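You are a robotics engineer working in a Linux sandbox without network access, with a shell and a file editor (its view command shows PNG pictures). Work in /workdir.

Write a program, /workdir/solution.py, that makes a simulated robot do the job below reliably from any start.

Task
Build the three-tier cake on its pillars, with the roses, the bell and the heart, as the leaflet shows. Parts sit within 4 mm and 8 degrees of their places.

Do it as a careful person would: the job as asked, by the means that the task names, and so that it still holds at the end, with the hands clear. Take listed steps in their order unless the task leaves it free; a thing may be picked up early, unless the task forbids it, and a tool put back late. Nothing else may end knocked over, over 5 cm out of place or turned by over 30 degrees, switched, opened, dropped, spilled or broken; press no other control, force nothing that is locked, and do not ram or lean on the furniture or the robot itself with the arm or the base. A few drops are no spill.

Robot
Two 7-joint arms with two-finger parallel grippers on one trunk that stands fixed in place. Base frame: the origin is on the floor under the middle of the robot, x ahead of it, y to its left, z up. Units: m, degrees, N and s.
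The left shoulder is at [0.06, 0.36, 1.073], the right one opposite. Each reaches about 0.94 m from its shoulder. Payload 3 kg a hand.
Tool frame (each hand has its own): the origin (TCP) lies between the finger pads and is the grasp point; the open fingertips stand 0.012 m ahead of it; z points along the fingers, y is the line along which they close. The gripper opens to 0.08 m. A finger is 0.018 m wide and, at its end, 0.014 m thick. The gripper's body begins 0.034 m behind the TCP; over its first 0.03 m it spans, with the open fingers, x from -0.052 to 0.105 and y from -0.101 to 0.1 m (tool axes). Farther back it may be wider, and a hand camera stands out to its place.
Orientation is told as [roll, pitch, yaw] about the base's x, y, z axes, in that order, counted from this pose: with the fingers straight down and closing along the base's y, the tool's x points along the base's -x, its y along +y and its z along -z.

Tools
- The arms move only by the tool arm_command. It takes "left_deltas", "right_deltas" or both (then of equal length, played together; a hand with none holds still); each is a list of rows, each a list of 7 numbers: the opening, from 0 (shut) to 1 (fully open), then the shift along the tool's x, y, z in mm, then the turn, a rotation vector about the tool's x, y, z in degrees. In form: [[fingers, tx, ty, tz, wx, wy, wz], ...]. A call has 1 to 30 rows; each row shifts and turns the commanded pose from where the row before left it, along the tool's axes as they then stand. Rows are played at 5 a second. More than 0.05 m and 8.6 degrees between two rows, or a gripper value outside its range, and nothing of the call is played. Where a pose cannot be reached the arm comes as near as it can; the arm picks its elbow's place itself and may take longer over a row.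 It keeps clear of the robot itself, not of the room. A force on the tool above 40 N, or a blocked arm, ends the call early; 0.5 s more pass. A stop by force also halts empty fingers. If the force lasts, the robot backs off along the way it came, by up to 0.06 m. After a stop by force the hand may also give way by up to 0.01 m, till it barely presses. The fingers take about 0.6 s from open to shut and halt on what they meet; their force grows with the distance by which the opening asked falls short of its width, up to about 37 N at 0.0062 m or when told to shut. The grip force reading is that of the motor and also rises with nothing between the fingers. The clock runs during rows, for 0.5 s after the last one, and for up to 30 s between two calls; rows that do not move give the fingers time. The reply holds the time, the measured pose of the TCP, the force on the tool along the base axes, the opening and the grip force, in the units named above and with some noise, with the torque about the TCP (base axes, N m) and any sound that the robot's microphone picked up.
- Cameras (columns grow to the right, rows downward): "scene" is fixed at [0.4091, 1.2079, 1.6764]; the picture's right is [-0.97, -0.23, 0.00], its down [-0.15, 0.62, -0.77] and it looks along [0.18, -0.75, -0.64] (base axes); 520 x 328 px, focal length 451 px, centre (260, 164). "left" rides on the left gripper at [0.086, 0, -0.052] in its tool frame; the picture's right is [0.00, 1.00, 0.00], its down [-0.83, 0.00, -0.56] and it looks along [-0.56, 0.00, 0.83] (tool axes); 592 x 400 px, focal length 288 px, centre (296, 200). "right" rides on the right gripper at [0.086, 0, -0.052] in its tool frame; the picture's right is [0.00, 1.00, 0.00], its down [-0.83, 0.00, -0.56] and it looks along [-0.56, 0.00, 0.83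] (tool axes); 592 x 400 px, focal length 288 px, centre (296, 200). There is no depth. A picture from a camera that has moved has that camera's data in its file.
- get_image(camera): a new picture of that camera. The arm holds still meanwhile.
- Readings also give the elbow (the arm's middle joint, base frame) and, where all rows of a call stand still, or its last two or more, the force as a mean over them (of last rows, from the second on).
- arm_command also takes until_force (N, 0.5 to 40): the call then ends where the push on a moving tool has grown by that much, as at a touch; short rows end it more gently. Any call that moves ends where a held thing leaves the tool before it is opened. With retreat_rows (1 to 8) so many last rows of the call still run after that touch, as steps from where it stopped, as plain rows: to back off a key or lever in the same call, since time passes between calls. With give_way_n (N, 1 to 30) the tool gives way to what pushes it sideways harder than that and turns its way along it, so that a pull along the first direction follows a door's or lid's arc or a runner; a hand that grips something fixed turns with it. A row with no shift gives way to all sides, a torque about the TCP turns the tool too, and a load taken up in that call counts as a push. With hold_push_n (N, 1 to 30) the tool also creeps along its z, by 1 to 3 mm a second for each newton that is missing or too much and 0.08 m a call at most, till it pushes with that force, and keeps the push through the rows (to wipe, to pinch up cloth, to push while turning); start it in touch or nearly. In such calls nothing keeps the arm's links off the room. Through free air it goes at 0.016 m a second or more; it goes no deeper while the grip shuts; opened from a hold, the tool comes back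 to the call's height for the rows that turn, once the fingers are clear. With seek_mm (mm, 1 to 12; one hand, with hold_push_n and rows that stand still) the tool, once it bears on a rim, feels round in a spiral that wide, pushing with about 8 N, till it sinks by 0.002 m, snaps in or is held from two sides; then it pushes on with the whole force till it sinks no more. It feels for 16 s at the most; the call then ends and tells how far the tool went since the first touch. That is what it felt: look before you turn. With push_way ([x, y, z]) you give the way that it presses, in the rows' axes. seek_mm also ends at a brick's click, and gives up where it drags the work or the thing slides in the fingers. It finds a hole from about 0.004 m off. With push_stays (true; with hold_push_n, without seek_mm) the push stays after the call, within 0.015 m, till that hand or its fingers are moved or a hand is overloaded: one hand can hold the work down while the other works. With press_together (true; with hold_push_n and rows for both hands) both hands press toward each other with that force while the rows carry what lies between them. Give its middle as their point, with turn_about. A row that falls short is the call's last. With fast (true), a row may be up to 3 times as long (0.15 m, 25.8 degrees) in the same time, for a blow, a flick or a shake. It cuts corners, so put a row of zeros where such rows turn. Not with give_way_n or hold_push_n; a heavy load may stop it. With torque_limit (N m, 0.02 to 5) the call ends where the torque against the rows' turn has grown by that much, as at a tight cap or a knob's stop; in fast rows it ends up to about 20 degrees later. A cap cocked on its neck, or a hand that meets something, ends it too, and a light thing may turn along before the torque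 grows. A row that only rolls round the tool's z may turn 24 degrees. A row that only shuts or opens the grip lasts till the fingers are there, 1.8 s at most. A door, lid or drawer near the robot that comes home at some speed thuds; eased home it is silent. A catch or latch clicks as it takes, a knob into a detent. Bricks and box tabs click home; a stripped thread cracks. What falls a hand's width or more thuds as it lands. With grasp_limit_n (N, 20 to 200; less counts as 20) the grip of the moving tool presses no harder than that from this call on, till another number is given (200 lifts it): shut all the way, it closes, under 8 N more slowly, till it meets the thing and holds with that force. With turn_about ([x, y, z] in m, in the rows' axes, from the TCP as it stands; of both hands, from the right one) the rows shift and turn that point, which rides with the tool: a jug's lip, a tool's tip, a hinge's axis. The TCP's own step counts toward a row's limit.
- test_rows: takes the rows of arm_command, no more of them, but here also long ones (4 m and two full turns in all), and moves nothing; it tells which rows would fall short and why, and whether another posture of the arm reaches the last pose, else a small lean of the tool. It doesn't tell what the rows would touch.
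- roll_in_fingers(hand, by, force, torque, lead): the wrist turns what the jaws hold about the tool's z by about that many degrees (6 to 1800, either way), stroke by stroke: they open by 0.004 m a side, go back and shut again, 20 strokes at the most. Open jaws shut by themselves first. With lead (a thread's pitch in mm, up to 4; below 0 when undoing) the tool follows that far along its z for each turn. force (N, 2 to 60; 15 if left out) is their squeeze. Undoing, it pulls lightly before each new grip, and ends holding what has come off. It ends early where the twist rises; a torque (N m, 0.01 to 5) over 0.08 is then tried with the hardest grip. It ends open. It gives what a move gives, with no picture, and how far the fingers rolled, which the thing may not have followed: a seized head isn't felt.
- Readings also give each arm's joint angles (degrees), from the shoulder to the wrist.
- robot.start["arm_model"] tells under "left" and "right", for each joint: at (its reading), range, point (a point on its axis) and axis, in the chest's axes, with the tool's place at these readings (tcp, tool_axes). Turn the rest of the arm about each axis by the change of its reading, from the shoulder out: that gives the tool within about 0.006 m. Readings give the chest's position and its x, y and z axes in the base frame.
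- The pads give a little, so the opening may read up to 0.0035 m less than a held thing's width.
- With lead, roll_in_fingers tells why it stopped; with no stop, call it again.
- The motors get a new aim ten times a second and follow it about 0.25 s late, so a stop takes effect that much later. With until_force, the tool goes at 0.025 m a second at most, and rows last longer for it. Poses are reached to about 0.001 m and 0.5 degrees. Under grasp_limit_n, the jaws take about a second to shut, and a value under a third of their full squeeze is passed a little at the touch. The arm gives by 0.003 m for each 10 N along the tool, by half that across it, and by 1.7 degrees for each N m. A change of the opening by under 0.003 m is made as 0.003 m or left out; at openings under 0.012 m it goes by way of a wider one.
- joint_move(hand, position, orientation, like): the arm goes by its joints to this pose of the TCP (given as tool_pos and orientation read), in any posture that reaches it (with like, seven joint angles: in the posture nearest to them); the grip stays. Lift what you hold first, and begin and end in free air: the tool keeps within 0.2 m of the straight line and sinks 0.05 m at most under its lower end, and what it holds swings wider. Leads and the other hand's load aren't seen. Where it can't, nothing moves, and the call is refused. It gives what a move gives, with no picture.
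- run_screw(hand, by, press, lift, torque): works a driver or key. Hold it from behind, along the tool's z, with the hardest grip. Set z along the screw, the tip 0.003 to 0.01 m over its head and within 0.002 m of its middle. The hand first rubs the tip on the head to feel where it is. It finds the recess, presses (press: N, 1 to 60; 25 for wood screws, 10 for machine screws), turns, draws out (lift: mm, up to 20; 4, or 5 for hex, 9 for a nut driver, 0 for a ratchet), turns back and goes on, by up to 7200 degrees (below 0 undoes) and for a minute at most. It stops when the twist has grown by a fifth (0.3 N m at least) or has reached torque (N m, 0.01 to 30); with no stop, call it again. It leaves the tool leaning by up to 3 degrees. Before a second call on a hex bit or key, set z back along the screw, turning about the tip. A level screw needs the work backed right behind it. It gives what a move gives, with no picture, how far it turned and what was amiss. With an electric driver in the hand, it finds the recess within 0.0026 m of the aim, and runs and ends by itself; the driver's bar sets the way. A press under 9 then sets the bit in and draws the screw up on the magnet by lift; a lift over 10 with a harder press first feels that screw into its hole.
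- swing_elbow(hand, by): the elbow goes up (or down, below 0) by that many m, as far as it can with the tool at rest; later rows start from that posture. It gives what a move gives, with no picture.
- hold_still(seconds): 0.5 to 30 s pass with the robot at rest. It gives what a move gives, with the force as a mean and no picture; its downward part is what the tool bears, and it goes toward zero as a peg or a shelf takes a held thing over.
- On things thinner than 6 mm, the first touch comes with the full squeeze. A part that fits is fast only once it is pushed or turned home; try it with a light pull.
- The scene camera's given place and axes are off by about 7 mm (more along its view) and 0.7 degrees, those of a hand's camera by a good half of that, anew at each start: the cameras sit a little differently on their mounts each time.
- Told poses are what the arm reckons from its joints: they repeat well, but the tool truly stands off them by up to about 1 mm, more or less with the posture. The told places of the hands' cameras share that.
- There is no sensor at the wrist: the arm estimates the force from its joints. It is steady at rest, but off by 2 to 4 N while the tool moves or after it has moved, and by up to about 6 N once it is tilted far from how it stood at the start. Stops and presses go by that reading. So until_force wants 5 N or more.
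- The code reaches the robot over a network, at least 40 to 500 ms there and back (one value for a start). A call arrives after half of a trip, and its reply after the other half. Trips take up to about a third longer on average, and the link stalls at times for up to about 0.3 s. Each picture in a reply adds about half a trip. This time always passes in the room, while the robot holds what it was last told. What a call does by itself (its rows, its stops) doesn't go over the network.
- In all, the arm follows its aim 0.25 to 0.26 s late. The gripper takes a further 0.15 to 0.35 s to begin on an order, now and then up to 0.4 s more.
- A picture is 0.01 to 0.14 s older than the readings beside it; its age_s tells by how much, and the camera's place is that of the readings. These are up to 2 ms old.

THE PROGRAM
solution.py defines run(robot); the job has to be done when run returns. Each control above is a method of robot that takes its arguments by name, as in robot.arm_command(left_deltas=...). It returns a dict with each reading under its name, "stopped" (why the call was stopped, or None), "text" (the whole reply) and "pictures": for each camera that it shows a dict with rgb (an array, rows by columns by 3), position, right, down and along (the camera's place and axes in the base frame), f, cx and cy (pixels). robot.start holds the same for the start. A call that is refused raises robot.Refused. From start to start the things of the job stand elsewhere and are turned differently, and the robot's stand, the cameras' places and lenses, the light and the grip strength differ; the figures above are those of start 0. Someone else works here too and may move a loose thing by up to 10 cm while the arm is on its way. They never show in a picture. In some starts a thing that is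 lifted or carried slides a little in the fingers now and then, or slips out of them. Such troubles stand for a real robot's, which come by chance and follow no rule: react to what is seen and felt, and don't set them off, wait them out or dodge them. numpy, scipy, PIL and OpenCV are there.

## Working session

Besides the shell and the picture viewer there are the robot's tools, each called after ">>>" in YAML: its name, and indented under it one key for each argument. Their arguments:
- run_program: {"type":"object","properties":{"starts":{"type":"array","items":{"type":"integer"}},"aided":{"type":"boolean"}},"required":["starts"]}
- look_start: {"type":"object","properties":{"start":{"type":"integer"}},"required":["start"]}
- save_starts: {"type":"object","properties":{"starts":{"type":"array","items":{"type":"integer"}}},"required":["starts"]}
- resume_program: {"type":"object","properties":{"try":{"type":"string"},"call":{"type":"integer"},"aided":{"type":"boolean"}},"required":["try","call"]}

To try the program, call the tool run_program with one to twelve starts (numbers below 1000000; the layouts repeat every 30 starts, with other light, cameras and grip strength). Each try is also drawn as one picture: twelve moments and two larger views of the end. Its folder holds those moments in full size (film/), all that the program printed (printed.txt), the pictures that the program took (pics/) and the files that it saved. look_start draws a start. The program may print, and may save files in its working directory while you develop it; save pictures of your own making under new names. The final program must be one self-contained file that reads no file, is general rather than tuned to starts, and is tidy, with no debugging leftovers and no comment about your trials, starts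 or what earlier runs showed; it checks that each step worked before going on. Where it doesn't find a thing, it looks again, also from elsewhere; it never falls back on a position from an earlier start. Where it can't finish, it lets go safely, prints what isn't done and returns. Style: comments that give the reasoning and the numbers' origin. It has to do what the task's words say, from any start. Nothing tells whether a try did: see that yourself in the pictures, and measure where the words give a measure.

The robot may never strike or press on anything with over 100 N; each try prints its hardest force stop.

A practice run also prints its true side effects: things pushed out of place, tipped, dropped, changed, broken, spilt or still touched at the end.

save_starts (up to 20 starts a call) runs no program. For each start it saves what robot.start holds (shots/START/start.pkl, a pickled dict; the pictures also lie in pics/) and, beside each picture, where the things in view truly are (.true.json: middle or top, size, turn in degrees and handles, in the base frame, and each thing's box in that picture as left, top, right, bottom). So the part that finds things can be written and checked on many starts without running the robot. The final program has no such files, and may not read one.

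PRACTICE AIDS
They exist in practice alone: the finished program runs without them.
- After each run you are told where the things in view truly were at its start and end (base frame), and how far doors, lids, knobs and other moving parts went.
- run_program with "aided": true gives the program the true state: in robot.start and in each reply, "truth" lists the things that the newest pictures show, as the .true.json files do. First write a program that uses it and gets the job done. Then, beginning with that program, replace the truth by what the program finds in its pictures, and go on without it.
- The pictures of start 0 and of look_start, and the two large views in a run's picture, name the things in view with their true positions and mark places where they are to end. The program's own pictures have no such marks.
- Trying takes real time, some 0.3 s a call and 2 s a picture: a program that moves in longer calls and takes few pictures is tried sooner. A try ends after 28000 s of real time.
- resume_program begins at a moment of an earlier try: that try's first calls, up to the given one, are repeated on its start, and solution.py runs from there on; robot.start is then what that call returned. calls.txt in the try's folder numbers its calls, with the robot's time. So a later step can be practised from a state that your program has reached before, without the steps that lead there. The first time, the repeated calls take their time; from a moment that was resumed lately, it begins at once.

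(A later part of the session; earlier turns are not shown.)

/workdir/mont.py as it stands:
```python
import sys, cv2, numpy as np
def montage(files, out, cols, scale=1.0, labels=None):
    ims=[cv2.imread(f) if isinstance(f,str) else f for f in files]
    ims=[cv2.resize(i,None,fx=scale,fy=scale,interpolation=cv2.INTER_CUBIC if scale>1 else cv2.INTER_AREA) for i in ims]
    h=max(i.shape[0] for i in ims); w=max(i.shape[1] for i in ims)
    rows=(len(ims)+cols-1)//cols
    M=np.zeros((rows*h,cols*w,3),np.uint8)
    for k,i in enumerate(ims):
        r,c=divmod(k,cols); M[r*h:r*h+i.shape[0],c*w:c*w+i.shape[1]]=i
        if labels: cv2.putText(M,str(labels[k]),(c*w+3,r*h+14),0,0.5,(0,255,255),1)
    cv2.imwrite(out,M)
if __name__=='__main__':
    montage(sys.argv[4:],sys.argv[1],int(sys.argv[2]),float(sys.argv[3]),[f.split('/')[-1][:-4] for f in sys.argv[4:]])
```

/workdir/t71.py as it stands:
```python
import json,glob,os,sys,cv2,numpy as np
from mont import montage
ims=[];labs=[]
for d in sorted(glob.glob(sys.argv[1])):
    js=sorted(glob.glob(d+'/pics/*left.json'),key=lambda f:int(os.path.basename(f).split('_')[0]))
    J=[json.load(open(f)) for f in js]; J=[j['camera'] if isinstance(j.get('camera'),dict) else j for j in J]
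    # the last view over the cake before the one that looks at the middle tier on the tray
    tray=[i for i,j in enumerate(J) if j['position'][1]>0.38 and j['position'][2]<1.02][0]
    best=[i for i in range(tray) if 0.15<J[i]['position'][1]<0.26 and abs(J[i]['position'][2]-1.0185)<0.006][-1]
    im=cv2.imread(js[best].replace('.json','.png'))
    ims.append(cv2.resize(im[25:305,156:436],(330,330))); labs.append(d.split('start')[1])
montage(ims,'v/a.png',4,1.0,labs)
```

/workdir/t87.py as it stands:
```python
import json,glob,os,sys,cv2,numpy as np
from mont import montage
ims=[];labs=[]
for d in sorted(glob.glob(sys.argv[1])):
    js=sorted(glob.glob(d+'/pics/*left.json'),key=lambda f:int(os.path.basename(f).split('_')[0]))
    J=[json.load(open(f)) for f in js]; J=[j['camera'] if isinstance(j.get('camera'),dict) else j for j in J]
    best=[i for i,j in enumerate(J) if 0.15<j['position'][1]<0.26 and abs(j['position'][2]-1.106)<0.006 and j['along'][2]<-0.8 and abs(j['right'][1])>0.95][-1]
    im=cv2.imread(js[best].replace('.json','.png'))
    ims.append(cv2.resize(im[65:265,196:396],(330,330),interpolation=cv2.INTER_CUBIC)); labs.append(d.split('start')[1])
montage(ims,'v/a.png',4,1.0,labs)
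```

View /workdir/v/a.png

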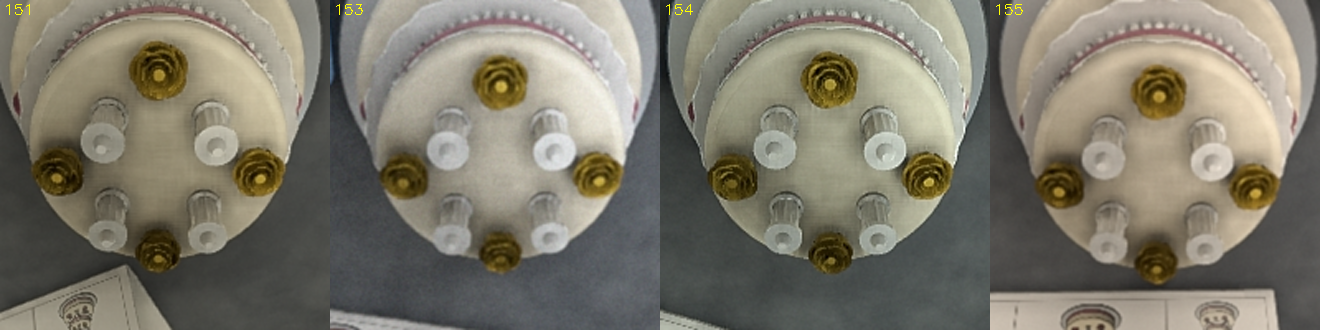

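>>> run_program:
  starts: [165,166,167,168,169,170,171,172,173,174,175,176]

```text
start 165: the program ran to its end; ended at 977 s after 540 calls; force stops 0; side effects: none; picture: runs/078_start165/film.png
truly, at the start (base frame, m): bottom cake tier middle [0.735, 0.214, 0.773], turned -98.0 degrees; middle cake tier middle [0.724, 0.563, 0.794], turned -94.0 degrees; top cake tier middle [0.852, 0.455, 0.792], turned -94.0 degrees; large sugar rose middle [0.603, -0.049, 0.766], turned -94.0 degrees; small sugar rose middle [0.66, -0.052, 0.764], turned -94.0 degrees; short pillar middle [0.776, -0.06, 0.78], turned -94.0 degrees; long pillar middle [0.836, -0.064, 0.789], turned -94.0 degrees; large sugar rose middle [0.599, -0.11, 0.766], turned -94.0 degrees; small sugar rose middle [0.656, -0.114, 0.764], turned -94.0 degrees; short pillar middle [0.772, -0.122, 0.78], turned -94.0 degrees; long pillar middle [0.831, -0.126, 0.789], turned -94.0 degrees; large sugar rose middle [0.594, -0.172, 0.766], turned -94.0 degrees; small sugar rose middle [0.651, -0.176, 0.764], turned -94.0 degrees; short pillar middle [0.767, -0.184, 0.78], turned -94.0 degrees; long pillar middle [0.827, -0.188, 0.789], turned -94.0 degrees; large sugar rose middle [0.59, -0.234, 0.766], turned -94.0 degrees
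truly, at the end (base frame, m): bottom cake tier middle [0.735, 0.214, 0.773], turned -98.0 degrees; middle cake tier middle [0.734, 0.215, 0.868], turned -99.0 degrees; top cake tier middle [0.733, 0.215, 0.949], turned -97.0 degrees; large sugar rose middle [0.724, 0.143, 0.806], turned -98.0 degrees; small sugar rose middle [0.727, 0.168, 0.893], turned -99.0 degrees; large sugar rose middle [0.664, 0.225, 0.806], turned -98.0 degrees; small sugar rose middle [0.687, 0.223, 0.893], turned -99.0 degrees; heart topper middle [0.733, 0.215, 0.982], turned -99.0 degrees
The cake is built.

start 166: the program ran to its end; ended at 963 s after 551 calls; force stops 0; side effects: none; picture: runs/078_start166/film.png
truly, at the start (base frame, m): bottom cake tier middle [0.742, 0.186, 0.773], turned -83.0 degrees; middle cake tier middle [0.685, 0.585, 0.794], turned -80.0 degrees; top cake tier middle [0.836, 0.512, 0.792], turned -80.0 degrees; large sugar rose middle [0.609, -0.046, 0.766], turned -88.0 degrees; small sugar rose middle [0.666, -0.044, 0.764], turned -88.0 degrees; short pillar middle [0.782, -0.041, 0.78], turned -88.0 degrees; long pillar middle [0.842, -0.039, 0.789], turned -88.0 degrees; large sugar rose middle [0.611, -0.108, 0.766], turned -88.0 degrees; small sugar rose middle [0.668, -0.106, 0.764], turned -88.0 degrees; short pillar middle [0.784, -0.103, 0.78], turned -88.0 degrees; long pillar middle [0.844, -0.101, 0.789], turned -88.0 degrees; large sugar rose middle [0.613, -0.17, 0.766], turned -88.0 degrees; small sugar rose middle [0.67, -0.168, 0.764], turned -88.0 degrees; short pillar middle [0.786, -0.165, 0.78], turned -88.0 degrees; long pillar middle [0.846, -0.163, 0.789], turned -88.0 degrees; large sugar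 rose middle [0.615, -0.232, 0.766], turned -88.0 degrees
truly, at the end (base frame, m): bottom cake tier middle [0.742, 0.186, 0.773], turned -83.0 degrees; middle cake tier middle [0.743, 0.185, 0.868], turned -83.0 degrees; top cake tier middle [0.744, 0.186, 0.949], turned -84.0 degrees; large sugar rose middle [0.733, 0.257, 0.806], turned -82.0 degrees; small sugar rose middle [0.737, 0.232, 0.893], turned -83.0 degrees; short pillar middle [0.717, 0.206, 0.895], turned -80.0 degrees; large sugar rose middle [0.751, 0.115, 0.806], turned -83.0 degrees; long pillar middle [0.702, 0.217, 0.802], turned -83.0 degrees; large sugar rose middle [0.671, 0.177, 0.806], turned -83.0 degrees; small sugar rose middle [0.696, 0.179, 0.893], turned -83.0 degrees; heart topper middle [0.744, 0.186, 0.982], turned -83.0 degrees
The large rose has missed its hole and is aimed again.
The short pillar has slipped at the lift and is taken again.
The cake is built.

start 167: the program ran to its end; ended at 1030 s after 525 calls; force stops 0; side effects: none; picture: runs/078_start167/film.png
truly, at the start (base frame, m): bottom cake tier middle [0.715, 0.208, 0.773], turned -105.0 degrees; middle cake tier middle [0.712, 0.59, 0.794], turned -99.0 degrees; top cake tier middle [0.83, 0.471, 0.792], turned -99.0 degrees; large sugar rose middle [0.583, -0.034, 0.766], turned -87.0 degrees; small sugar rose middle [0.64, -0.03, 0.764], turned -87.0 degrees; short pillar middle [0.755, -0.023, 0.78], turned -87.0 degrees; long pillar middle [0.815, -0.02, 0.789], turned -87.0 degrees; large sugar rose middle [0.586, -0.096, 0.766], turned -87.0 degrees; small sugar rose middle [0.643, -0.092, 0.764], turned -87.0 degrees; short pillar middle [0.759, -0.085, 0.78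], turned -87.0 degrees; long pillar middle [0.819, -0.081, 0.789], turned -87.0 degrees; large sugar rose middle [0.59, -0.158, 0.766], turned -87.0 degrees; small sugar rose middle [0.647, -0.154, 0.764], turned -87.0 degrees; short pillar middle [0.763, -0.147, 0.78], turned -87.0 degrees; long pillar middle [0.823, -0.143, 0.789], turned -87.0 degrees; large sugar rose middle [0.594, -0.22, 0.766], turned -87.0 degrees
truly, at the end (base frame, m): bottom cake tier middle [0.715, 0.208, 0.773], turned -105.0 degrees; middle cake tier middle [0.716, 0.21, 0.868], turned -105.0 degrees; top cake tier middle [0.714, 0.21, 0.949], turned -105.0 degrees; large sugar rose middle [0.646, 0.227, 0.806], turned -105.0 degrees; heart topper middle [0.714, 0.21, 0.982], turned -104.0 degrees
The cake is built.

start 168: the program ran to its end; ended at 887 s after 545 calls; force stops 0; side effects: none; picture: runs/078_start168/film.png
truly, at the start (base frame, m): bottom cake tier middle [0.729, 0.215, 0.773], turned -87.0 degrees; middle cake tier middle [0.782, 0.604, 0.794], turned -107.0 degrees; top cake tier middle [0.883, 0.47, 0.792], turned -107.0 degrees; large sugar rose middle [0.579, -0.046, 0.766], turned -85.0 degrees; small sugar rose middle [0.636, -0.041, 0.764], turned -85.0 degrees; short pillar middle [0.751, -0.031, 0.78], turned -85.0 degrees; long pillar middle [0.811, -0.026, 0.789], turned -85.0 degrees; large sugar rose middle [0.584, -0.108, 0.766], turned -85.0 degrees; small sugar rose middle [0.641, -0.103, 0.764], turned -85.0 degrees; short pillar middle [0.756, -0.093, 0.78], turned -85.0 degrees; long pillar middle [0.816, -0.088, 0.789], turned -85.0 degrees; large sugar rose middle [0.589, -0.17, 0.766], turned -85.0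 degrees; small sugar rose middle [0.646, -0.164, 0.764], turned -85.0 degrees; short pillar middle [0.762, -0.155, 0.78], turned -85.0 degrees; long pillar middle [0.821, -0.15, 0.789], turned -85.0 degrees; large sugar rose middle [0.594, -0.232, 0.766], turned -85.0 degrees
truly, at the end (base frame, m): bottom cake tier middle [0.729, 0.215, 0.773], turned -87.0 degrees; middle cake tier middle [0.729, 0.216, 0.868], turned -87.0 degrees; top cake tier middle [0.728, 0.216, 0.949], turned -86.0 degrees; small sugar rose middle [0.777, 0.219, 0.893], turned -87.0 degrees; long pillar middle [0.763, 0.253, 0.802], turned -89.0 degrees; large sugar rose middle [0.725, 0.287, 0.806], turned -86.0 degrees; small sugar rose middle [0.727, 0.263, 0.893], turned -87.0 degrees; short pillar middle [0.704, 0.238, 0.895], turned -87.0 degrees; long pillar middle [0.692, 0.249, 0.802], turned -84.0 degrees; large sugar rose middle [0.658, 0.21, 0.806], turned -86.0 degrees; small sugar rose middle [0.682, 0.213, 0.893], turned -86.0 degrees; short pillar middle [0.751, 0.241, 0.895], turned -85.0 degrees; heart topper middle [0.727, 0.216, 0.982], turned -86.0 degrees
The large rose has missed its hole and is aimed again.
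The cake is built.

start 169: the program ran to its end; ended at 943 s after 529 calls; force stops 1, the hardest at 40 N; side effects: none; picture: runs/078_start169/film.png
truly, at the start (base frame, m): bottom cake tier middle [0.745, 0.204, 0.773], turned -76.0 degrees; middle cake tier middle [0.664, 0.59, 0.794], turned -80.0 degrees; top cake tier middle [0.815, 0.515, 0.792], turned -80.0 degrees; large sugar rose middle [0.601, -0.017, 0.766], turned -92.0 degrees; small sugar rose middle [0.659, -0.019, 0.764], turned -92.0 degrees; short pillar middle [0.775, -0.023, 0.78], turned -92.0 degrees; long pillar middle [0.834, -0.025, 0.789], turned -92.0 degrees; large sugar rose middle [0.599, -0.079, 0.766], turned -92.0 degrees; small sugar rose middle [0.656, -0.081, 0.764], turned -92.0 degrees; short pillar middle [0.772, -0.085, 0.78], turned -92.0 degrees; long pillar middle [0.832, -0.087, 0.789], turned -92.0 degrees; large sugar rose middle [0.597, -0.141, 0.766], turned -92.0 degrees; small sugar rose middle [0.654, -0.143, 0.764], turned -92.0 degrees; short pillar middle [0.77, -0.146, 0.78], turned -92.0 degrees; long pillar middle [0.83, -0.148, 0.789], turned -92.0 degrees; large sugar rose middle [0.595, -0.203, 0.766], turned -92.0 degrees
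truly, at the end (base frame, m): bottom cake tier middle [0.745, 0.204, 0.773], turned -76.0 degrees; middle cake tier middle [0.745, 0.204, 0.868], turned -77.0 degrees; top cake tier middle [0.744, 0.204, 0.949], turned -77.0 degrees; large sugar rose middle [0.728, 0.274, 0.806], turned -76.0 degrees; large sugar rose middle [0.762, 0.134, 0.806], turned -76.0 degrees; large sugar rose middle [0.675, 0.187, 0.806], turned -77.0 degrees; small sugar rose middle [0.699, 0.193, 0.893], turned -76.0 degrees; heart topper middle [0.744, 0.204, 0.982], turned -75.0 degrees
The cake is built.

start 170: the program ran to its end; ended at 1012 s after 536 calls; force stops 0; side effects: none; picture: runs/078_start170/film.png
truly, at the start (base frame, m): bottom cake tier middle [0.747, 0.235, 0.773], turned -92.0 degrees; middle cake tier middle [0.661, 0.569, 0.794], turned -86.0 degrees; top cake tier middle [0.802, 0.477, 0.792], turned -86.0 degrees; large sugar rose middle [0.582, -0.005, 0.766], turned -91.0 degrees; small sugar rose middle [0.639, -0.005, 0.764], turned -91.0 degrees; short pillar middle [0.755, -0.007, 0.78], turned -91.0 degrees; long pillar middle [0.815, -0.008, 0.789], turned -91.0 degrees; large sugar rose middle [0.581, -0.067, 0.766], turned -91.0 degrees; small sugar rose middle [0.638, -0.067, 0.764], turned -91.0 degrees; short pillar middle [0.754, -0.069, 0.78], turned -91.0 degrees; long pillar middle [0.814, -0.07, 0.789], turned -91.0 degrees; large sugar rose middle [0.58, -0.129, 0.766], turned -91.0 degrees; small sugar rose middle [0.637, -0.129, 0.764], turned -91.0 degrees; short pillar middle [0.753, -0.131, 0.78], turned -91.0 degrees; long pillar middle [0.813, -0.132, 0.789], turned -91.0 degrees; large sugar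 rose middle [0.579, -0.191, 0.766], turned -91.0 degrees
truly, at the end (base frame, m): bottom cake tier middle [0.747, 0.235, 0.773], turned -92.0 degrees; middle cake tier middle [0.745, 0.235, 0.868], turned -92.0 degrees; top cake tier middle [0.746, 0.234, 0.949], turned -92.0 degrees; large sugar rose middle [0.749, 0.306, 0.806], turned -92.0 degrees; small sugar rose middle [0.747, 0.282, 0.893], turned -93.0 degrees; large sugar rose middle [0.675, 0.237, 0.806], turned -93.0 degrees; small sugar rose middle [0.698, 0.236, 0.893], turned -93.0 degrees; heart topper middle [0.747, 0.234, 0.982], turned -92.0 degrees
The cake is built.

start 171: the program ran to its end; ended at 925 s after 527 calls; force stops 0; side effects: none; picture: runs/078_start171/film.png
truly, at the start (base frame, m): bottom cake tier middle [0.761, 0.201, 0.773], turned -87.0 degrees; middle cake tier middle [0.705, 0.556, 0.794], turned -87.0 degrees; top cake tier middle [0.846, 0.464, 0.792], turned -87.0 degrees; large sugar rose middle [0.595, -0.026, 0.766], turned -84.0 degrees; small sugar rose middle [0.652, -0.019, 0.764], turned -84.0 degrees; short pillar middle [0.767, -0.007, 0.78], turned -84.0 degrees; long pillar middle [0.827, -0.001, 0.789], turned -84.0 degrees; large sugar rose middle [0.601, -0.087, 0.766], turned -84.0 degrees; small sugar rose middle [0.658, -0.081, 0.764], turned -84.0 degrees; short pillar middle [0.774, -0.069, 0.78], turned -84.0 degrees; long pillar middle [0.833, -0.062, 0.789], turned -84.0 degrees; large sugar rose middle [0.608, -0.149, 0.766], turned -84.0 degrees; small sugar rose middle [0.665, -0.142, 0.764], turned -84.0 degrees; short pillar middle [0.78, -0.13, 0.78], turned -84.0 degrees; long pillar middle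 [0.84, -0.124, 0.789], turned -84.0 degrees; large sugar rose middle [0.614, -0.211, 0.766], turned -84.0 degrees
truly, at the end (base frame, m): bottom cake tier middle [0.761, 0.201, 0.773], turned -87.0 degrees; middle cake tier middle [0.761, 0.203, 0.868], turned -87.0 degrees; top cake tier middle [0.761, 0.204, 0.949], turned -88.0 degrees; large sugar rose middle [0.833, 0.205, 0.806], turned -87.0 degrees; large sugar rose middle [0.757, 0.273, 0.806], turned -87.0 degrees; small sugar rose middle [0.758, 0.25, 0.893], turned -87.0 degrees; short pillar middle [0.736, 0.226, 0.895], turned -84.0 degrees; long pillar middle [0.798, 0.167, 0.802], turned -86.0 degrees; large sugar rose middle [0.765, 0.13, 0.806], turned -87.0 degrees; long pillar middle [0.722, 0.236, 0.802], turned -87.0 degrees; large sugar rose middle [0.689, 0.197, 0.806], turned -88.0 degrees; small sugar rose middle [0.713, 0.201, 0.893], turned -87.0 degrees; heart topper middle [0.762, 0.204, 0.982], turned -88.0 degrees
The cake is built.

start 172: the program ran to its end; ended at 926 s after 554 calls; force stops 0; side effects: none; picture: runs/078_start172/film.png
truly, at the start (base frame, m): bottom cake tier middle [0.746, 0.192, 0.773], turned -90.0 degrees; middle cake tier middle [0.768, 0.584, 0.794], turned -81.0 degrees; top cake tier middle [0.916, 0.506, 0.792], turned -81.0 degrees; large sugar rose middle [0.599, -0.022, 0.766], turned -87.0 degrees; small sugar rose middle [0.656, -0.018, 0.764], turned -87.0 degrees; short pillar middle [0.772, -0.011, 0.78], turned -87.0 degrees; long pillar middle [0.832, -0.008, 0.789], turned -87.0 degrees; large sugar rose middle [0.603, -0.084, 0.766], turned -87.0 degrees; small sugar rose middle [0.66, -0.08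, 0.764], turned -87.0 degrees; short pillar middle [0.776, -0.073, 0.78], turned -87.0 degrees; long pillar middle [0.836, -0.07, 0.789], turned -87.0 degrees; large sugar rose middle [0.607, -0.146, 0.766], turned -87.0 degrees; small sugar rose middle [0.664, -0.142, 0.764], turned -87.0 degrees; short pillar middle [0.78, -0.135, 0.78], turned -87.0 degrees; long pillar middle [0.839, -0.131, 0.789], turned -87.0 degrees; large sugar rose middle [0.61, -0.208, 0.766], turned -87.0 degrees
truly, at the end (base frame, m): bottom cake tier middle [0.746, 0.192, 0.773], turned -90.0 degrees; middle cake tier middle [0.747, 0.191, 0.868], turned -89.0 degrees; top cake tier middle [0.746, 0.192, 0.949], turned -89.0 degrees; large sugar rose middle [0.817, 0.193, 0.806], turned -89.0 degrees; large sugar rose middle [0.745, 0.265, 0.806], turned -89.0 degrees; small sugar rose middle [0.746, 0.238, 0.893], turned -89.0 degrees; short pillar middle [0.722, 0.214, 0.895], turned -90.0 degrees; long pillar middle [0.782, 0.156, 0.802], turned -72.0 degrees; large sugar rose middle [0.746, 0.12, 0.806], turned -89.0 degrees; long pillar middle [0.709, 0.228, 0.802], turned -89.0 degrees; large sugar rose middle [0.673, 0.191, 0.806], turned -89.0 degrees; small sugar rose middle [0.699, 0.19, 0.893], turned -88.0 degrees; heart topper middle [0.747, 0.192, 0.982], turned -89.0 degrees
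The long pillar has slipped at the lift and is taken again.
The cake is built.

start 173: the program ran to its end; ended at 945 s after 524 calls; force stops 0; side effects: none; picture: runs/078_start173/film.png
truly, at the start (base frame, m): bottom cake tier middle [0.745, 0.206, 0.773], turned -93.0 degrees; middle cake tier middle [0.702, 0.557, 0.794], turned -100.0 degrees; top cake tier middle [0.819, 0.436, 0.792], turned -100.0 degrees; large sugar rose middle [0.592, -0.018, 0.766], turned -86.0 degrees; small sugar rose middle [0.649, -0.014, 0.764], turned -86.0 degrees; short pillar middle [0.765, -0.007, 0.78], turned -86.0 degrees; long pillar middle [0.824, -0.003, 0.789], turned -86.0 degrees; large sugar rose middle [0.596, -0.08, 0.766], turned -86.0 degrees; small sugar rose middle [0.653, -0.076, 0.764], turned -86.0 degrees; short pillar middle [0.768, -0.069, 0.78], turned -86.0 degrees; long pillar middle [0.828, -0.065, 0.789], turned -86.0 degrees; large sugar rose middle [0.599, -0.142, 0.766], turned -86.0 degrees; small sugar rose middle [0.656, -0.138, 0.764], turned -86.0 degrees; short pillar middle [0.772, -0.13, 0.78], turned -86.0 degrees; long pillar middle [0.832, -0.127, 0.789], turned -86.0 degrees; large sugar rose middle [0.603, -0.204, 0.766], turned -86.0 degrees
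truly, at the end (base frame, m): bottom cake tier middle [0.745, 0.206, 0.773], turned -93.0 degrees; middle cake tier middle [0.744, 0.206, 0.868], turned -93.0 degrees; top cake tier middle [0.743, 0.207, 0.949], turned -92.0 degrees; large sugar rose middle [0.817, 0.203, 0.806], turned -93.0 degrees; large sugar rose middle [0.748, 0.279, 0.806], turned -92.0 degrees; long pillar middle [0.779, 0.168, 0.802], turned -93.0 degrees; large sugar rose middle [0.741, 0.134, 0.806], turned -95.0 degrees; large sugar rose middle [0.673, 0.21, 0.806], turned -93.0 degrees; heart topper middle [0.743, 0.207, 0.982], turned -92.0 degrees
The cake is built.

start 174: the program ran to its end; ended at 928 s after 538 calls; force stops 1, the hardest at 40 N; side effects: none; picture: runs/078_start174/film.png
truly, at the start (base frame, m): bottom cake tier middle [0.743, 0.218, 0.773], turned -91.0 degrees; middle cake tier middle [0.672, 0.57, 0.794], turned -69.0 degrees; top cake tier middle [0.834, 0.525, 0.792], turned -69.0 degrees; large sugar rose middle [0.578, -0.028, 0.766], turned -84.0 degrees; small sugar rose middle [0.635, -0.021, 0.764], turned -84.0 degrees; short pillar middle [0.75, -0.008, 0.78], turned -84.0 degrees; long pillar middle [0.81, -0.002, 0.789], turned -84.0 degrees; large sugar rose middle [0.585, -0.09, 0.766], turned -84.0 degrees; small sugar rose middle [0.642, -0.083, 0.764], turned -84.0 degrees; short pillar middle [0.757, -0.07, 0.78], turned -84.0 degrees; long pillar middle [0.817, -0.063, 0.789], turned -84.0 degrees; large sugar rose middle [0.592, -0.152, 0.766], turned -84.0 degrees; small sugar rose middle [0.649, -0.145, 0.764], turned -84.0 degrees; short pillar middle [0.764, -0.132, 0.78], turned -84.0 degrees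; long pillar middle [0.824, -0.125, 0.789], turned -84.0 degrees; large sugar rose middle [0.599, -0.213, 0.766], turned -84.0 degrees
truly, at the end (base frame, m): bottom cake tier middle [0.743, 0.218, 0.773], turned -91.0 degrees; middle cake tier middle [0.744, 0.217, 0.868], turned -92.0 degrees; top cake tier middle [0.742, 0.218, 0.949], turned -91.0 degrees; large sugar rose middle [0.815, 0.217, 0.806], turned -92.0 degrees; long pillar middle [0.779, 0.253, 0.802], turned -90.0 degrees; large sugar rose middle [0.744, 0.29, 0.806], turned -91.0 degrees; small sugar rose middle [0.745, 0.264, 0.893], turned -91.0 degrees; short pillar middle [0.72, 0.241, 0.895], turned -92.0 degrees; long pillar middle [0.778, 0.181, 0.802], turned -90.0 degrees; large sugar rose middle [0.741, 0.146, 0.806], turned -92.0 degrees; short pillar middle [0.719, 0.194, 0.895], turned -91.0 degrees; long pillar middle [0.707, 0.254, 0.802], turned -92.0 degrees; large sugar rose middle [0.671, 0.219, 0.806], turned -91.0 degrees; small sugar rose middle [0.696, 0.218, 0.893], turned -91.0 degrees; short pillar middle [0.767, 0.241, 0.895], turned -90.0 degrees; long pillar middle [0.706, 0.182, 0.802], turned -91.0 degrees
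The small rose has missed its hole and is aimed again.
The cake is built.

start 175: the program ran to its end; ended at 889 s after 526 calls; force stops 0; side effects: none; picture: runs/078_start175/film.png
truly, at the start (base frame, m): bottom cake tier middle [0.765, 0.182, 0.773], turned -88.0 degrees; middle cake tier middle [0.718, 0.537, 0.794], turned -76.0 degrees; top cake tier middle [0.874, 0.474, 0.792], turned -76.0 degrees; large sugar rose middle [0.596, -0.003, 0.766], turned -90.0 degrees; small sugar rose middle [0.653, -0.002, 0.764], turned -90.0 degrees; short pillar middle [0.769, -0.002, 0.78], turned -90.0 degrees; long pillar middle [0.829, -0.002, 0.789], turned -90.0 degrees; large sugar rose middle [0.596, -0.065, 0.766], turned -90.0 degrees; small sugar rose middle [0.653, -0.064, 0.764], turned -90.0 degrees; short pillar middle [0.769, -0.064, 0.78], turned -90.0 degrees; long pillar middle [0.829, -0.064, 0.789], turned -90.0 degrees; large sugar rose middle [0.596, -0.127, 0.766], turned -90.0 degrees; small sugar rose middle [0.653, -0.126, 0.764], turned -90.0 degrees; short pillar middle [0.769, -0.126, 0.78], turned -90.0 degrees; long pillar middle [0.829, -0.126, 0.789], turned -90.0 degrees; large sugar rose middle [0.596, -0.189, 0.766], turned -90.0 degrees
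truly, at the end (base frame, m): bottom cake tier middle [0.765, 0.182, 0.773], turned -88.0 degrees; middle cake tier middle [0.767, 0.181, 0.868], turned -88.0 degrees; top cake tier middle [0.766, 0.182, 0.949], turned -88.0 degrees; large sugar rose middle [0.762, 0.253, 0.806], turned -88.0 degrees; small sugar rose middle [0.765, 0.228, 0.893], turned -87.0 degrees; short pillar middle [0.742, 0.204, 0.895], turned -89.0 degrees; long pillar middle [0.802, 0.147, 0.802], turned -91.0 degrees; large sugar rose middle [0.767, 0.11, 0.806], turned -88.0 degrees; large sugar rose middle [0.693, 0.179, 0.806], turned -89.0 degrees; small sugar rose middle [0.719, 0.179, 0.893], turned -88.0 degrees; long pillar middle [0.73, 0.144, 0.802], turned -88.0 degrees; heart topper middle [0.766, 0.181, 0.982], turned -88.0 degrees
The cake is built.

start 176: the program ran to its end; ended at 1026 s after 530 calls; force stops 0; side effects: none; picture: runs/078_start176/film.png
truly, at the start (base frame, m): bottom cake tier middle [0.73, 0.197, 0.773], turned -93.0 degrees; middle cake tier middle [0.672, 0.537, 0.794], turned -68.0 degrees; top cake tier middle [0.835, 0.495, 0.792], turned -68.0 degrees; large sugar rose middle [0.605, -0.038, 0.766], turned -86.0 degrees; small sugar rose middle [0.662, -0.033, 0.764], turned -86.0 degrees; short pillar middle [0.778, -0.025, 0.78], turned -86.0 degrees; long pillar middle [0.838, -0.02, 0.789], turned -86.0 degrees; large sugar rose middle [0.61, -0.1, 0.766], turned -86.0 degrees; small sugar rose middle [0.667, -0.095, 0.764], turned -86.0 degrees; short pillar middle [0.782, -0.087, 0.78], turned -86.0 degrees; long pillar middle [0.842, -0.082, 0.789], turned -86.0 degrees; large sugar rose middle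 [0.614, -0.162, 0.766], turned -86.0 degrees; small sugar rose middle [0.671, -0.157, 0.764], turned -86.0 degrees; short pillar middle [0.787, -0.148, 0.78], turned -86.0 degrees; long pillar middle [0.847, -0.144, 0.789], turned -86.0 degrees; large sugar rose middle [0.619, -0.224, 0.766], turned -86.0 degrees
truly, at the end (base frame, m): bottom cake tier middle [0.73, 0.197, 0.773], turned -93.0 degrees; middle cake tier middle [0.731, 0.197, 0.868], turned -93.0 degrees; top cake tier middle [0.731, 0.197, 0.949], turned -90.0 degrees; large sugar rose middle [0.734, 0.269, 0.806], turned -93.0 degrees; small sugar rose middle [0.733, 0.244, 0.893], turned -92.0 degrees; short pillar middle [0.708, 0.221, 0.895], turned -93.0 degrees; long pillar middle [0.696, 0.235, 0.802], turned -94.0 degrees; large sugar rose middle [0.658, 0.2, 0.806], turned -94.0 degrees; small sugar rose middle [0.683, 0.2, 0.893], turned -92.0 degrees; heart topper middle [0.731, 0.196, 0.982], turned -93.0 degrees
The cake is built.
```

```bash
cd /workdir; head -3 runs/078_start169/calls.txt | cut -c1-250; grep -n -i "stop\|force" runs/078_start169/calls.txt | grep -v until_force | cut -c1-220 | tail -5; echo; tail -22 runs/078_start169/calls.txt | cut -c1-200; echo; tail -28 runs/078_start174/calls.txt | cut -c1-200; python3 t71.py 'runs/078*'; cp v/a.png v/b1.png; python3 t87.py 'runs/078*'; python3 -c "
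import cv2,numpy as np
a=cv2.imread('v/b1.png');b=cv2.imread('v/a.png');cv2.imwrite('v/b2.png',cv2.resize(np.hstack([a,b]),None,fx=0.65,fy=0.65,interpolation=cv2.INTER_AREA))"
```

```text
1 2.5 s arm_command
2 4.0 s arm_command
3 4.2 s get_image

508 890.7 s arm_command
509 892.6 s arm_command
510 893.9 s arm_command
511 897.6 s arm_command
512 899.8 s arm_command
513 901.2 s arm_command
514 902.1 s arm_command
515 906.8 s arm_command
516 907.0 s get_image
517 910.7 s arm_command
518 911.8 s joint_move
519 915.5 s arm_command
520 915.8 s get_image
521 919.9 s arm_command
522 922.0 s arm_command
523 928.8 s arm_command
524 931.3 s arm_command
525 932.2 s arm_command
526 936.0 s arm_command
527 936.2 s get_image
528 941.6 s arm_command
529 942.6 s joint_move

511 862.0 s arm_command
512 863.3 s arm_command
513 868.2 s arm_command
514 869.5 s arm_command
515 870.4 s arm_command
516 875.0 s arm_command
517 875.2 s get_image
518 880.8 s arm_command
519 882.6 s arm_command
520 884.0 s arm_command
521 887.8 s arm_command
522 889.1 s arm_command
523 890.0 s arm_command
524 894.7 s arm_command
525 894.8 s get_image
526 898.2 s arm_command
527 899.7 s joint_move
528 903.5 s arm_command
529 903.7 s get_image
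530 907.6 s arm_command
531 909.7 s arm_command
532 913.9 s arm_command
533 917.2 s arm_command
534 918.1 s arm_command
535 921.8 s arm_command
536 922.0 s get_image
537 926.5 s arm_command
538 927.6 s joint_move
```

View /workdir/v/b2.png

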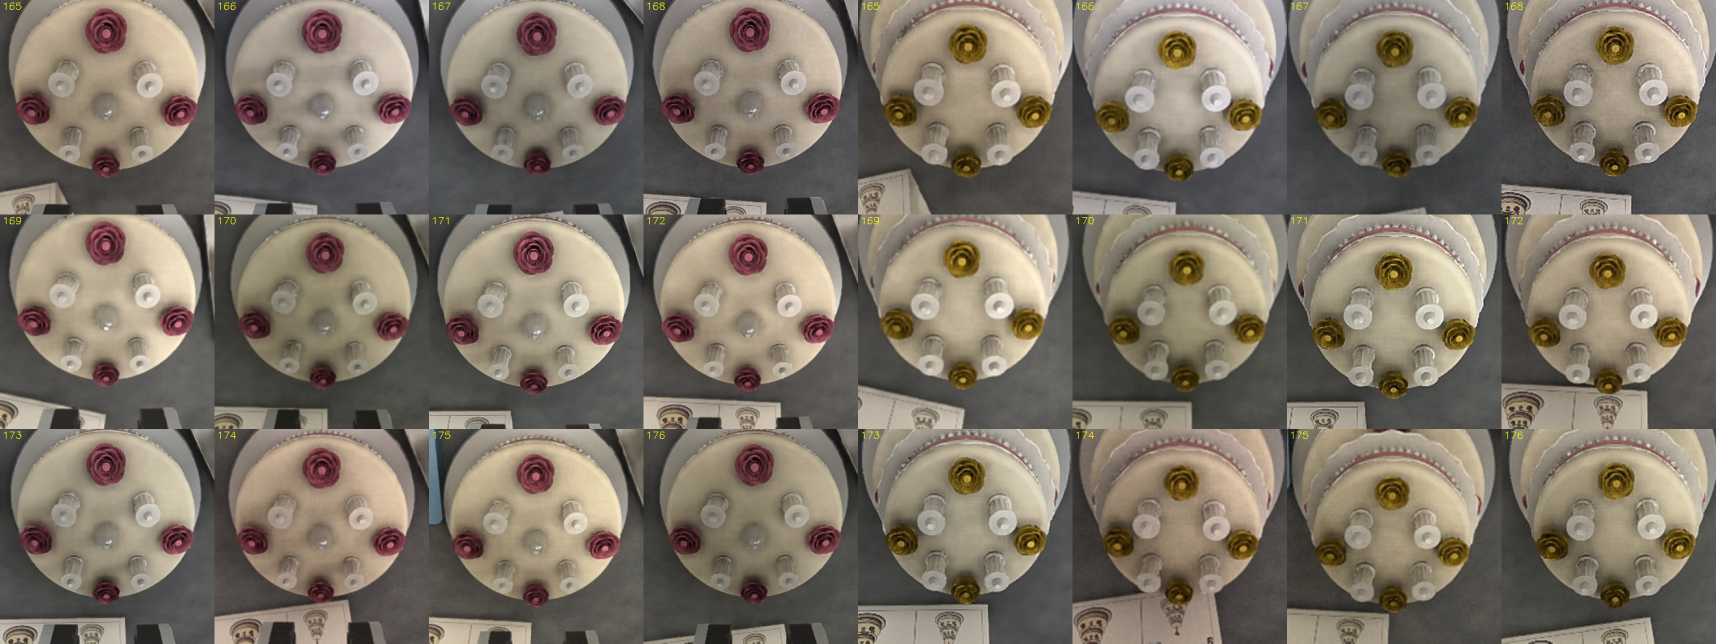

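View /workdir/runs/078_start174/film.png

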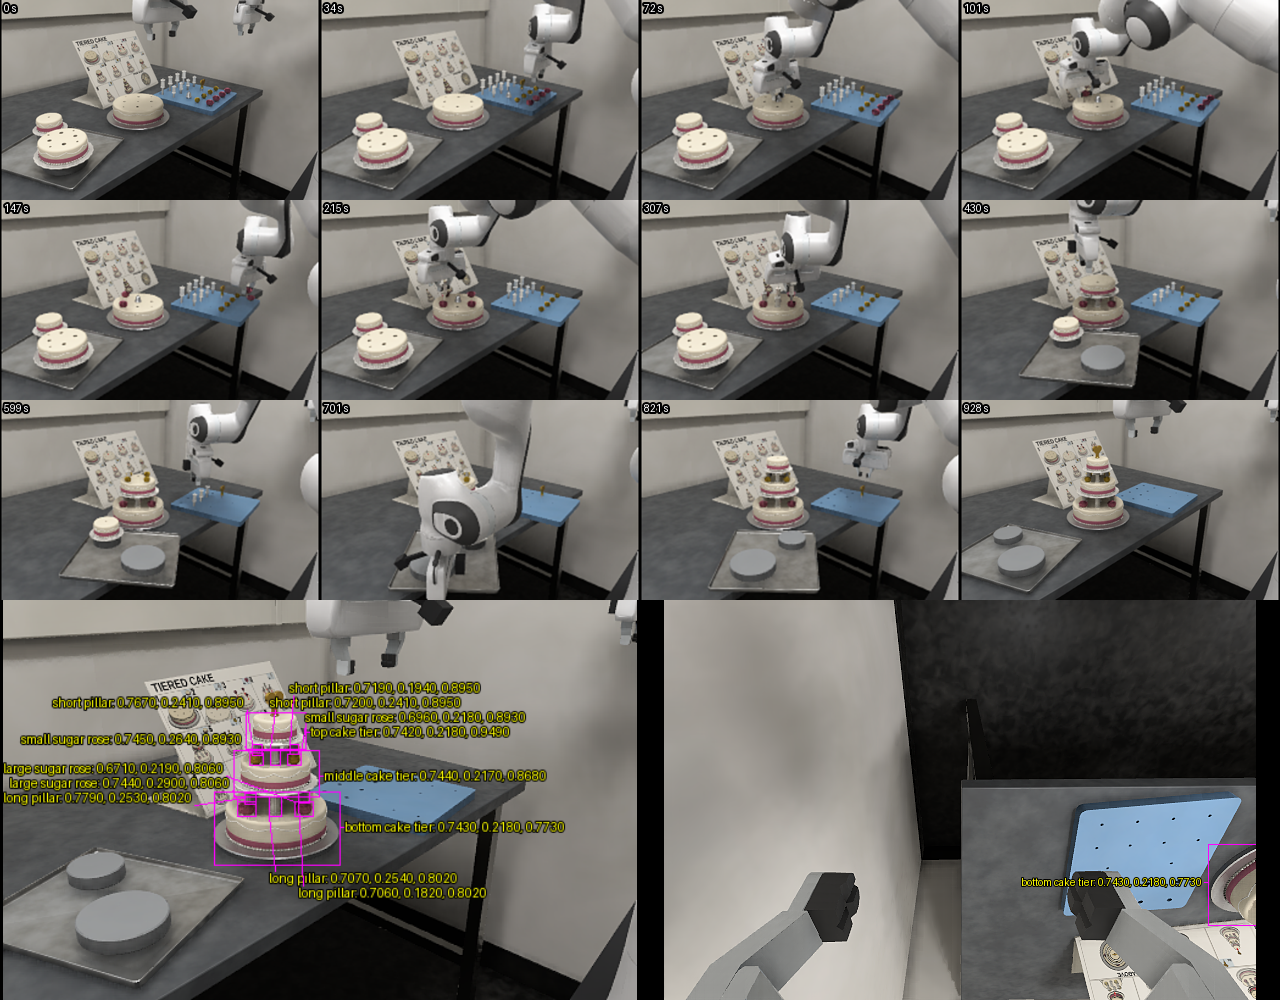

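>>> run_program:
  starts: [177,178,179,180,190,192]

```text
start 177: the program ran to its end; ended at 856 s after 532 calls; force stops 0; side effects: none; picture: runs/079_start177/film.png
truly, at the start (base frame, m): bottom cake tier middle [0.757, 0.196, 0.773], turned -89.0 degrees; middle cake tier middle [0.65, 0.52, 0.794], turned -87.0 degrees; top cake tier middle [0.79, 0.427, 0.792], turned -87.0 degrees; large sugar rose middle [0.618, -0.003, 0.766], turned -91.0 degrees; small sugar rose middle [0.675, -0.003, 0.764], turned -91.0 degrees; short pillar middle [0.791, -0.006, 0.78], turned -91.0 degrees; long pillar middle [0.851, -0.007, 0.789], turned -91.0 degrees; large sugar rose middle [0.616, -0.065, 0.766], turned -91.0 degrees; small sugar rose middle [0.673, -0.065, 0.764], turned -91.0 degrees; short pillar middle [0.789, -0.068, 0.78], turned -91.0 degrees; long pillar middle [0.849, -0.069, 0.789], turned -91.0 degrees; large sugar rose middle [0.615, -0.127, 0.766], turned -91.0 degrees; small sugar rose middle [0.672, -0.127, 0.764], turned -91.0 degrees; short pillar middle [0.788, -0.13, 0.78], turned -91.0 degrees; long pillar middle [0.848, -0.131, 0.789], turned -91.0 degrees; large sugar rose middle [0.614, -0.189, 0.766], turned -91.0 degrees
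truly, at the end (base frame, m): bottom cake tier middle [0.757, 0.196, 0.773], turned -89.0 degrees; middle cake tier middle [0.757, 0.196, 0.868], turned -90.0 degrees; top cake tier middle [0.758, 0.197, 0.949], turned -89.0 degrees; long pillar middle [0.794, 0.161, 0.802], turned -88.0 degrees; large sugar rose middle [0.758, 0.124, 0.806], turned -89.0 degrees; small sugar rose middle [0.758, 0.149, 0.893], turned -89.0 degrees; short pillar middle [0.734, 0.173, 0.895], turned -89.0 degrees; large sugar rose middle [0.685, 0.195, 0.806], turned -88.0 degrees; small sugar rose middle [0.71, 0.196, 0.893], turned -90.0 degrees; long pillar middle [0.722, 0.159, 0.802], turned -86.0 degrees; heart topper middle [0.757, 0.197, 0.982], turned -90.0 degrees
The cake is built.

start 178: the program ran to its end; ended at 878 s after 533 calls; force stops 0; side effects: none; picture: runs/079_start178/film.png
truly, at the start (base frame, m): bottom cake tier middle [0.715, 0.194, 0.773], turned -99.0 degrees; middle cake tier middle [0.742, 0.598, 0.794], turned -106.0 degrees; top cake tier middle [0.845, 0.466, 0.792], turned -106.0 degrees; large sugar rose middle [0.587, -0.024, 0.766], turned -86.0 degrees; small sugar rose middle [0.644, -0.02, 0.764], turned -86.0 degrees; short pillar middle [0.76, -0.012, 0.78], turned -86.0 degrees; long pillar middle [0.82, -0.008, 0.789], turned -86.0 degrees; large sugar rose middle [0.591, -0.086, 0.766], turned -86.0 degrees; small sugar rose middle [0.648, -0.081, 0.764], turned -86.0 degrees; short pillar middle [0.764, -0.074, 0.78], turned -86.0 degrees; long pillar middle [0.824, -0.07, 0.789], turned -86.0 degrees; large sugar rose middle [0.595, -0.148, 0.766], turned -86.0 degrees; small sugar rose middle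 [0.652, -0.143, 0.764], turned -86.0 degrees; short pillar middle [0.768, -0.136, 0.78], turned -86.0 degrees; long pillar middle [0.828, -0.132, 0.789], turned -86.0 degrees; large sugar rose middle [0.599, -0.21, 0.766], turned -86.0 degrees
truly, at the end (base frame, m): bottom cake tier middle [0.715, 0.194, 0.773], turned -99.0 degrees; middle cake tier middle [0.715, 0.194, 0.868], turned -99.0 degrees; top cake tier middle [0.714, 0.195, 0.949], turned -100.0 degrees; large sugar rose middle [0.704, 0.122, 0.806], turned -99.0 degrees; large sugar rose middle [0.645, 0.205, 0.806], turned -99.0 degrees; small sugar rose middle [0.668, 0.201, 0.893], turned -99.0 degrees; heart topper middle [0.715, 0.195, 0.982], turned -99.0 degrees
The cake is built.

start 179: the program ran to its end; ended at 907 s after 525 calls; force stops 0; side effects: none; picture: runs/079_start179/film.png
truly, at the start (base frame, m): bottom cake tier middle [0.723, 0.192, 0.773], turned -86.0 degrees; middle cake tier middle [0.69, 0.528, 0.794], turned -91.0 degrees; top cake tier middle [0.823, 0.426, 0.792], turned -91.0 degrees; large sugar rose middle [0.576, -0.013, 0.766], turned -91.0 degrees; small sugar rose middle [0.633, -0.013, 0.764], turned -91.0 degrees; short pillar middle [0.749, -0.014, 0.78], turned -91.0 degrees; long pillar middle [0.809, -0.015, 0.789], turned -91.0 degrees; large sugar rose middle [0.575, -0.075, 0.766], turned -91.0 degrees; small sugar rose middle [0.633, -0.075, 0.764], turned -91.0 degrees; short pillar middle [0.749, -0.076, 0.78], turned -91.0 degrees; long pillar middle [0.809, -0.077, 0.789], turned -91.0 degrees; large sugar rose middle [0.575, -0.137, 0.766], turned -91.0 degrees; small sugar rose middle [0.632, -0.137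, 0.764], turned -91.0 degrees; short pillar middle [0.748, -0.138, 0.78], turned -91.0 degrees; long pillar middle [0.808, -0.139, 0.789], turned -91.0 degrees; large sugar rose middle [0.574, -0.199, 0.766], turned -91.0 degrees
truly, at the end (base frame, m): bottom cake tier middle [0.723, 0.192, 0.773], turned -86.0 degrees; middle cake tier middle [0.724, 0.192, 0.868], turned -85.0 degrees; top cake tier middle [0.723, 0.192, 0.949], turned -84.0 degrees; large sugar rose middle [0.718, 0.264, 0.806], turned -86.0 degrees; small sugar rose middle [0.719, 0.239, 0.893], turned -85.0 degrees; short pillar middle [0.698, 0.212, 0.895], turned -85.0 degrees; long pillar middle [0.761, 0.159, 0.802], turned -80.0 degrees; large sugar rose middle [0.729, 0.121, 0.806], turned -86.0 degrees; long pillar middle [0.685, 0.225, 0.802], turned -83.0 degrees; large sugar rose middle [0.651, 0.187, 0.806], turned -86.0 degrees; small sugar rose middle [0.676, 0.187, 0.893], turned -85.0 degrees
The cake is built.

start 180: the program ran to its end; ended at 870 s after 535 calls; force stops 0; side effects: none; picture: runs/079_start180/film.png
truly, at the start (base frame, m): bottom cake tier middle [0.716, 0.183, 0.773], turned -87.0 degrees; middle cake tier middle [0.647, 0.536, 0.794], turned -89.0 degrees; top cake tier middle [0.783, 0.438, 0.792], turned -89.0 degrees; large sugar rose middle [0.603, -0.013, 0.766], turned -89.0 degrees; small sugar rose middle [0.66, -0.011, 0.764], turned -89.0 degrees; short pillar middle [0.776, -0.008, 0.78], turned -89.0 degrees; long pillar middle [0.836, -0.007, 0.789], turned -89.0 degrees; large sugar rose middle [0.604, -0.075, 0.766], turned -89.0 degrees; small sugar rose middle [0.661, -0.073, 0.764], turned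 -89.0 degrees; short pillar middle [0.777, -0.07, 0.78], turned -89.0 degrees; long pillar middle [0.837, -0.069, 0.789], turned -89.0 degrees; large sugar rose middle [0.605, -0.137, 0.766], turned -89.0 degrees; small sugar rose middle [0.662, -0.135, 0.764], turned -89.0 degrees; short pillar middle [0.778, -0.132, 0.78], turned -89.0 degrees; long pillar middle [0.838, -0.131, 0.789], turned -89.0 degrees; large sugar rose middle [0.607, -0.199, 0.766], turned -89.0 degrees
truly, at the end (base frame, m): bottom cake tier middle [0.716, 0.183, 0.773], turned -87.0 degrees; middle cake tier middle [0.716, 0.182, 0.868], turned -87.0 degrees; top cake tier middle [0.717, 0.182, 0.949], turned -86.0 degrees; large sugar rose middle [0.712, 0.255, 0.806], turned -87.0 degrees; small sugar rose middle [0.714, 0.23, 0.893], turned -87.0 degrees; long pillar middle [0.754, 0.149, 0.802], turned -87.0 degrees; large sugar rose middle [0.72, 0.112, 0.806], turned -87.0 degrees; heart topper middle [0.717, 0.181, 0.982], turned -86.0 degrees
The cake is built.

start 190: the program ran to its end; ended at 901 s after 529 calls; force stops 0; side effects: none; picture: runs/079_start190/film.png
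truly, at the start (base frame, m): bottom cake tier middle [0.734, 0.204, 0.773], turned -77.0 degrees; middle cake tier middle [0.672, 0.56, 0.794], turned -93.0 degrees; top cake tier middle [0.802, 0.453, 0.792], turned -93.0 degrees; large sugar rose middle [0.62, -0.045, 0.766], turned -90.0 degrees; small sugar rose middle [0.677, -0.045, 0.764], turned -90.0 degrees; short pillar middle [0.793, -0.045, 0.78], turned -90.0 degrees; long pillar middle [0.853, -0.046, 0.789], turned -90.0 degrees; large sugar rose middle [0.619, -0.107, 0.766], turned -90.0 degrees; small sugar rose middle [0.676, -0.107, 0.764], turned -90.0 degrees; short pillar middle [0.792, -0.107, 0.78], turned -90.0 degrees; long pillar middle [0.852, -0.108, 0.789], turned -90.0 degrees; large sugar rose middle [0.619, -0.169, 0.766], turned -90.0 degrees; small sugar rose middle [0.676, -0.169, 0.764], turned -90.0 degrees; short pillar middle [0.792, -0.169, 0.78], turned -90.0 degrees; long pillar middle [0.852, -0.17, 0.789], turned -90.0 degrees; large sugar rose middle [0.618, -0.231, 0.766], turned -90.0 degrees
truly, at the end (base frame, m): bottom cake tier middle [0.734, 0.204, 0.773], turned -77.0 degrees; middle cake tier middle [0.735, 0.203, 0.868], turned -78.0 degrees; top cake tier middle [0.736, 0.203, 0.949], turned -79.0 degrees; small sugar rose middle [0.781, 0.213, 0.893], turned -78.0 degrees; long pillar middle [0.762, 0.247, 0.802], turned -76.0 degrees; large sugar rose middle [0.718, 0.274, 0.806], turned -78.0 degrees; small sugar rose middle [0.725, 0.249, 0.893], turned -77.0 degrees; short pillar middle [0.707, 0.221, 0.895], turned -73.0 degrees; long pillar middle [0.691, 0.232, 0.802], turned -78.0 degrees; large sugar rose middle [0.664, 0.188, 0.806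], turned -78.0 degrees; small sugar rose middle [0.689, 0.193, 0.893], turned -76.0 degrees; short pillar middle [0.753, 0.231, 0.895], turned -73.0 degrees; heart topper middle [0.736, 0.203, 0.982], turned -76.0 degrees
The cake is built.

start 192: the program ran to its end; ended at 978 s after 568 calls; force stops 0; side effects: none; picture: runs/079_start192/film.png
truly, at the start (base frame, m): bottom cake tier middle [0.727, 0.225, 0.773], turned -86.0 degrees; middle cake tier middle [0.647, 0.594, 0.794], turned -87.0 degrees; top cake tier middle [0.787, 0.501, 0.792], turned -87.0 degrees; large sugar rose middle [0.606, 0.021, 0.766], turned -89.0 degrees; small sugar rose middle [0.663, 0.022, 0.764], turned -89.0 degrees; short pillar middle [0.779, 0.024, 0.78], turned -89.0 degrees; long pillar middle [0.839, 0.025, 0.789], turned -89.0 degrees; large sugar rose middle [0.607, -0.041, 0.766], turned -89.0 degrees; small sugar rose middle [0.664, -0.04, 0.764], turned -89.0 degrees; short pillar middle [0.78, -0.038, 0.78], turned -89.0 degrees; long pillar middle [0.84, -0.037, 0.789], turned -89.0 degrees; large sugar rose middle [0.608, -0.103, 0.766], turned -89.0 degrees; small sugar rose middle [0.665, -0.102, 0.764], turned -89.0 degrees; short pillar middle [0.781, -0.1, 0.78], turned -89.0 degrees; long pillar middle [0.841, -0.099, 0.789], turned -89.0 degrees; large sugar rose middle [0.609, -0.165, 0.766], turned -89.0 degrees
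truly, at the end (base frame, m): bottom cake tier middle [0.727, 0.225, 0.773], turned -86.0 degrees; middle cake tier middle [0.726, 0.226, 0.868], turned -87.0 degrees; top cake tier middle [0.727, 0.227, 0.949], turned -87.0 degrees; long pillar middle [0.76, 0.263, 0.802], turned -84.0 degrees; large sugar rose middle [0.721, 0.298, 0.806], turned -86.0 degrees; small sugar rose middle [0.723, 0.274, 0.893], turned -88.0 degrees; short pillar middle [0.701, 0.248, 0.895], turned -87.0 degrees; large sugar rose middle [0.731, 0.154, 0.806], turned -86.0 degrees; long pillar middle [0.688, 0.259, 0.802], turned -86.0 degrees; large sugar rose middle [0.655, 0.22, 0.806], turned -86.0 degrees; small sugar rose middle [0.678, 0.223, 0.893], turned -86.0 degrees; short pillar middle [0.748, 0.25, 0.895], turned -86.0 degrees; heart topper middle [0.728, 0.226, 0.982], turned -86.0 degrees
The bell has slipped at the lift and is taken again.
The long pillar has slipped at the lift and is taken again.
The cake is built.
```

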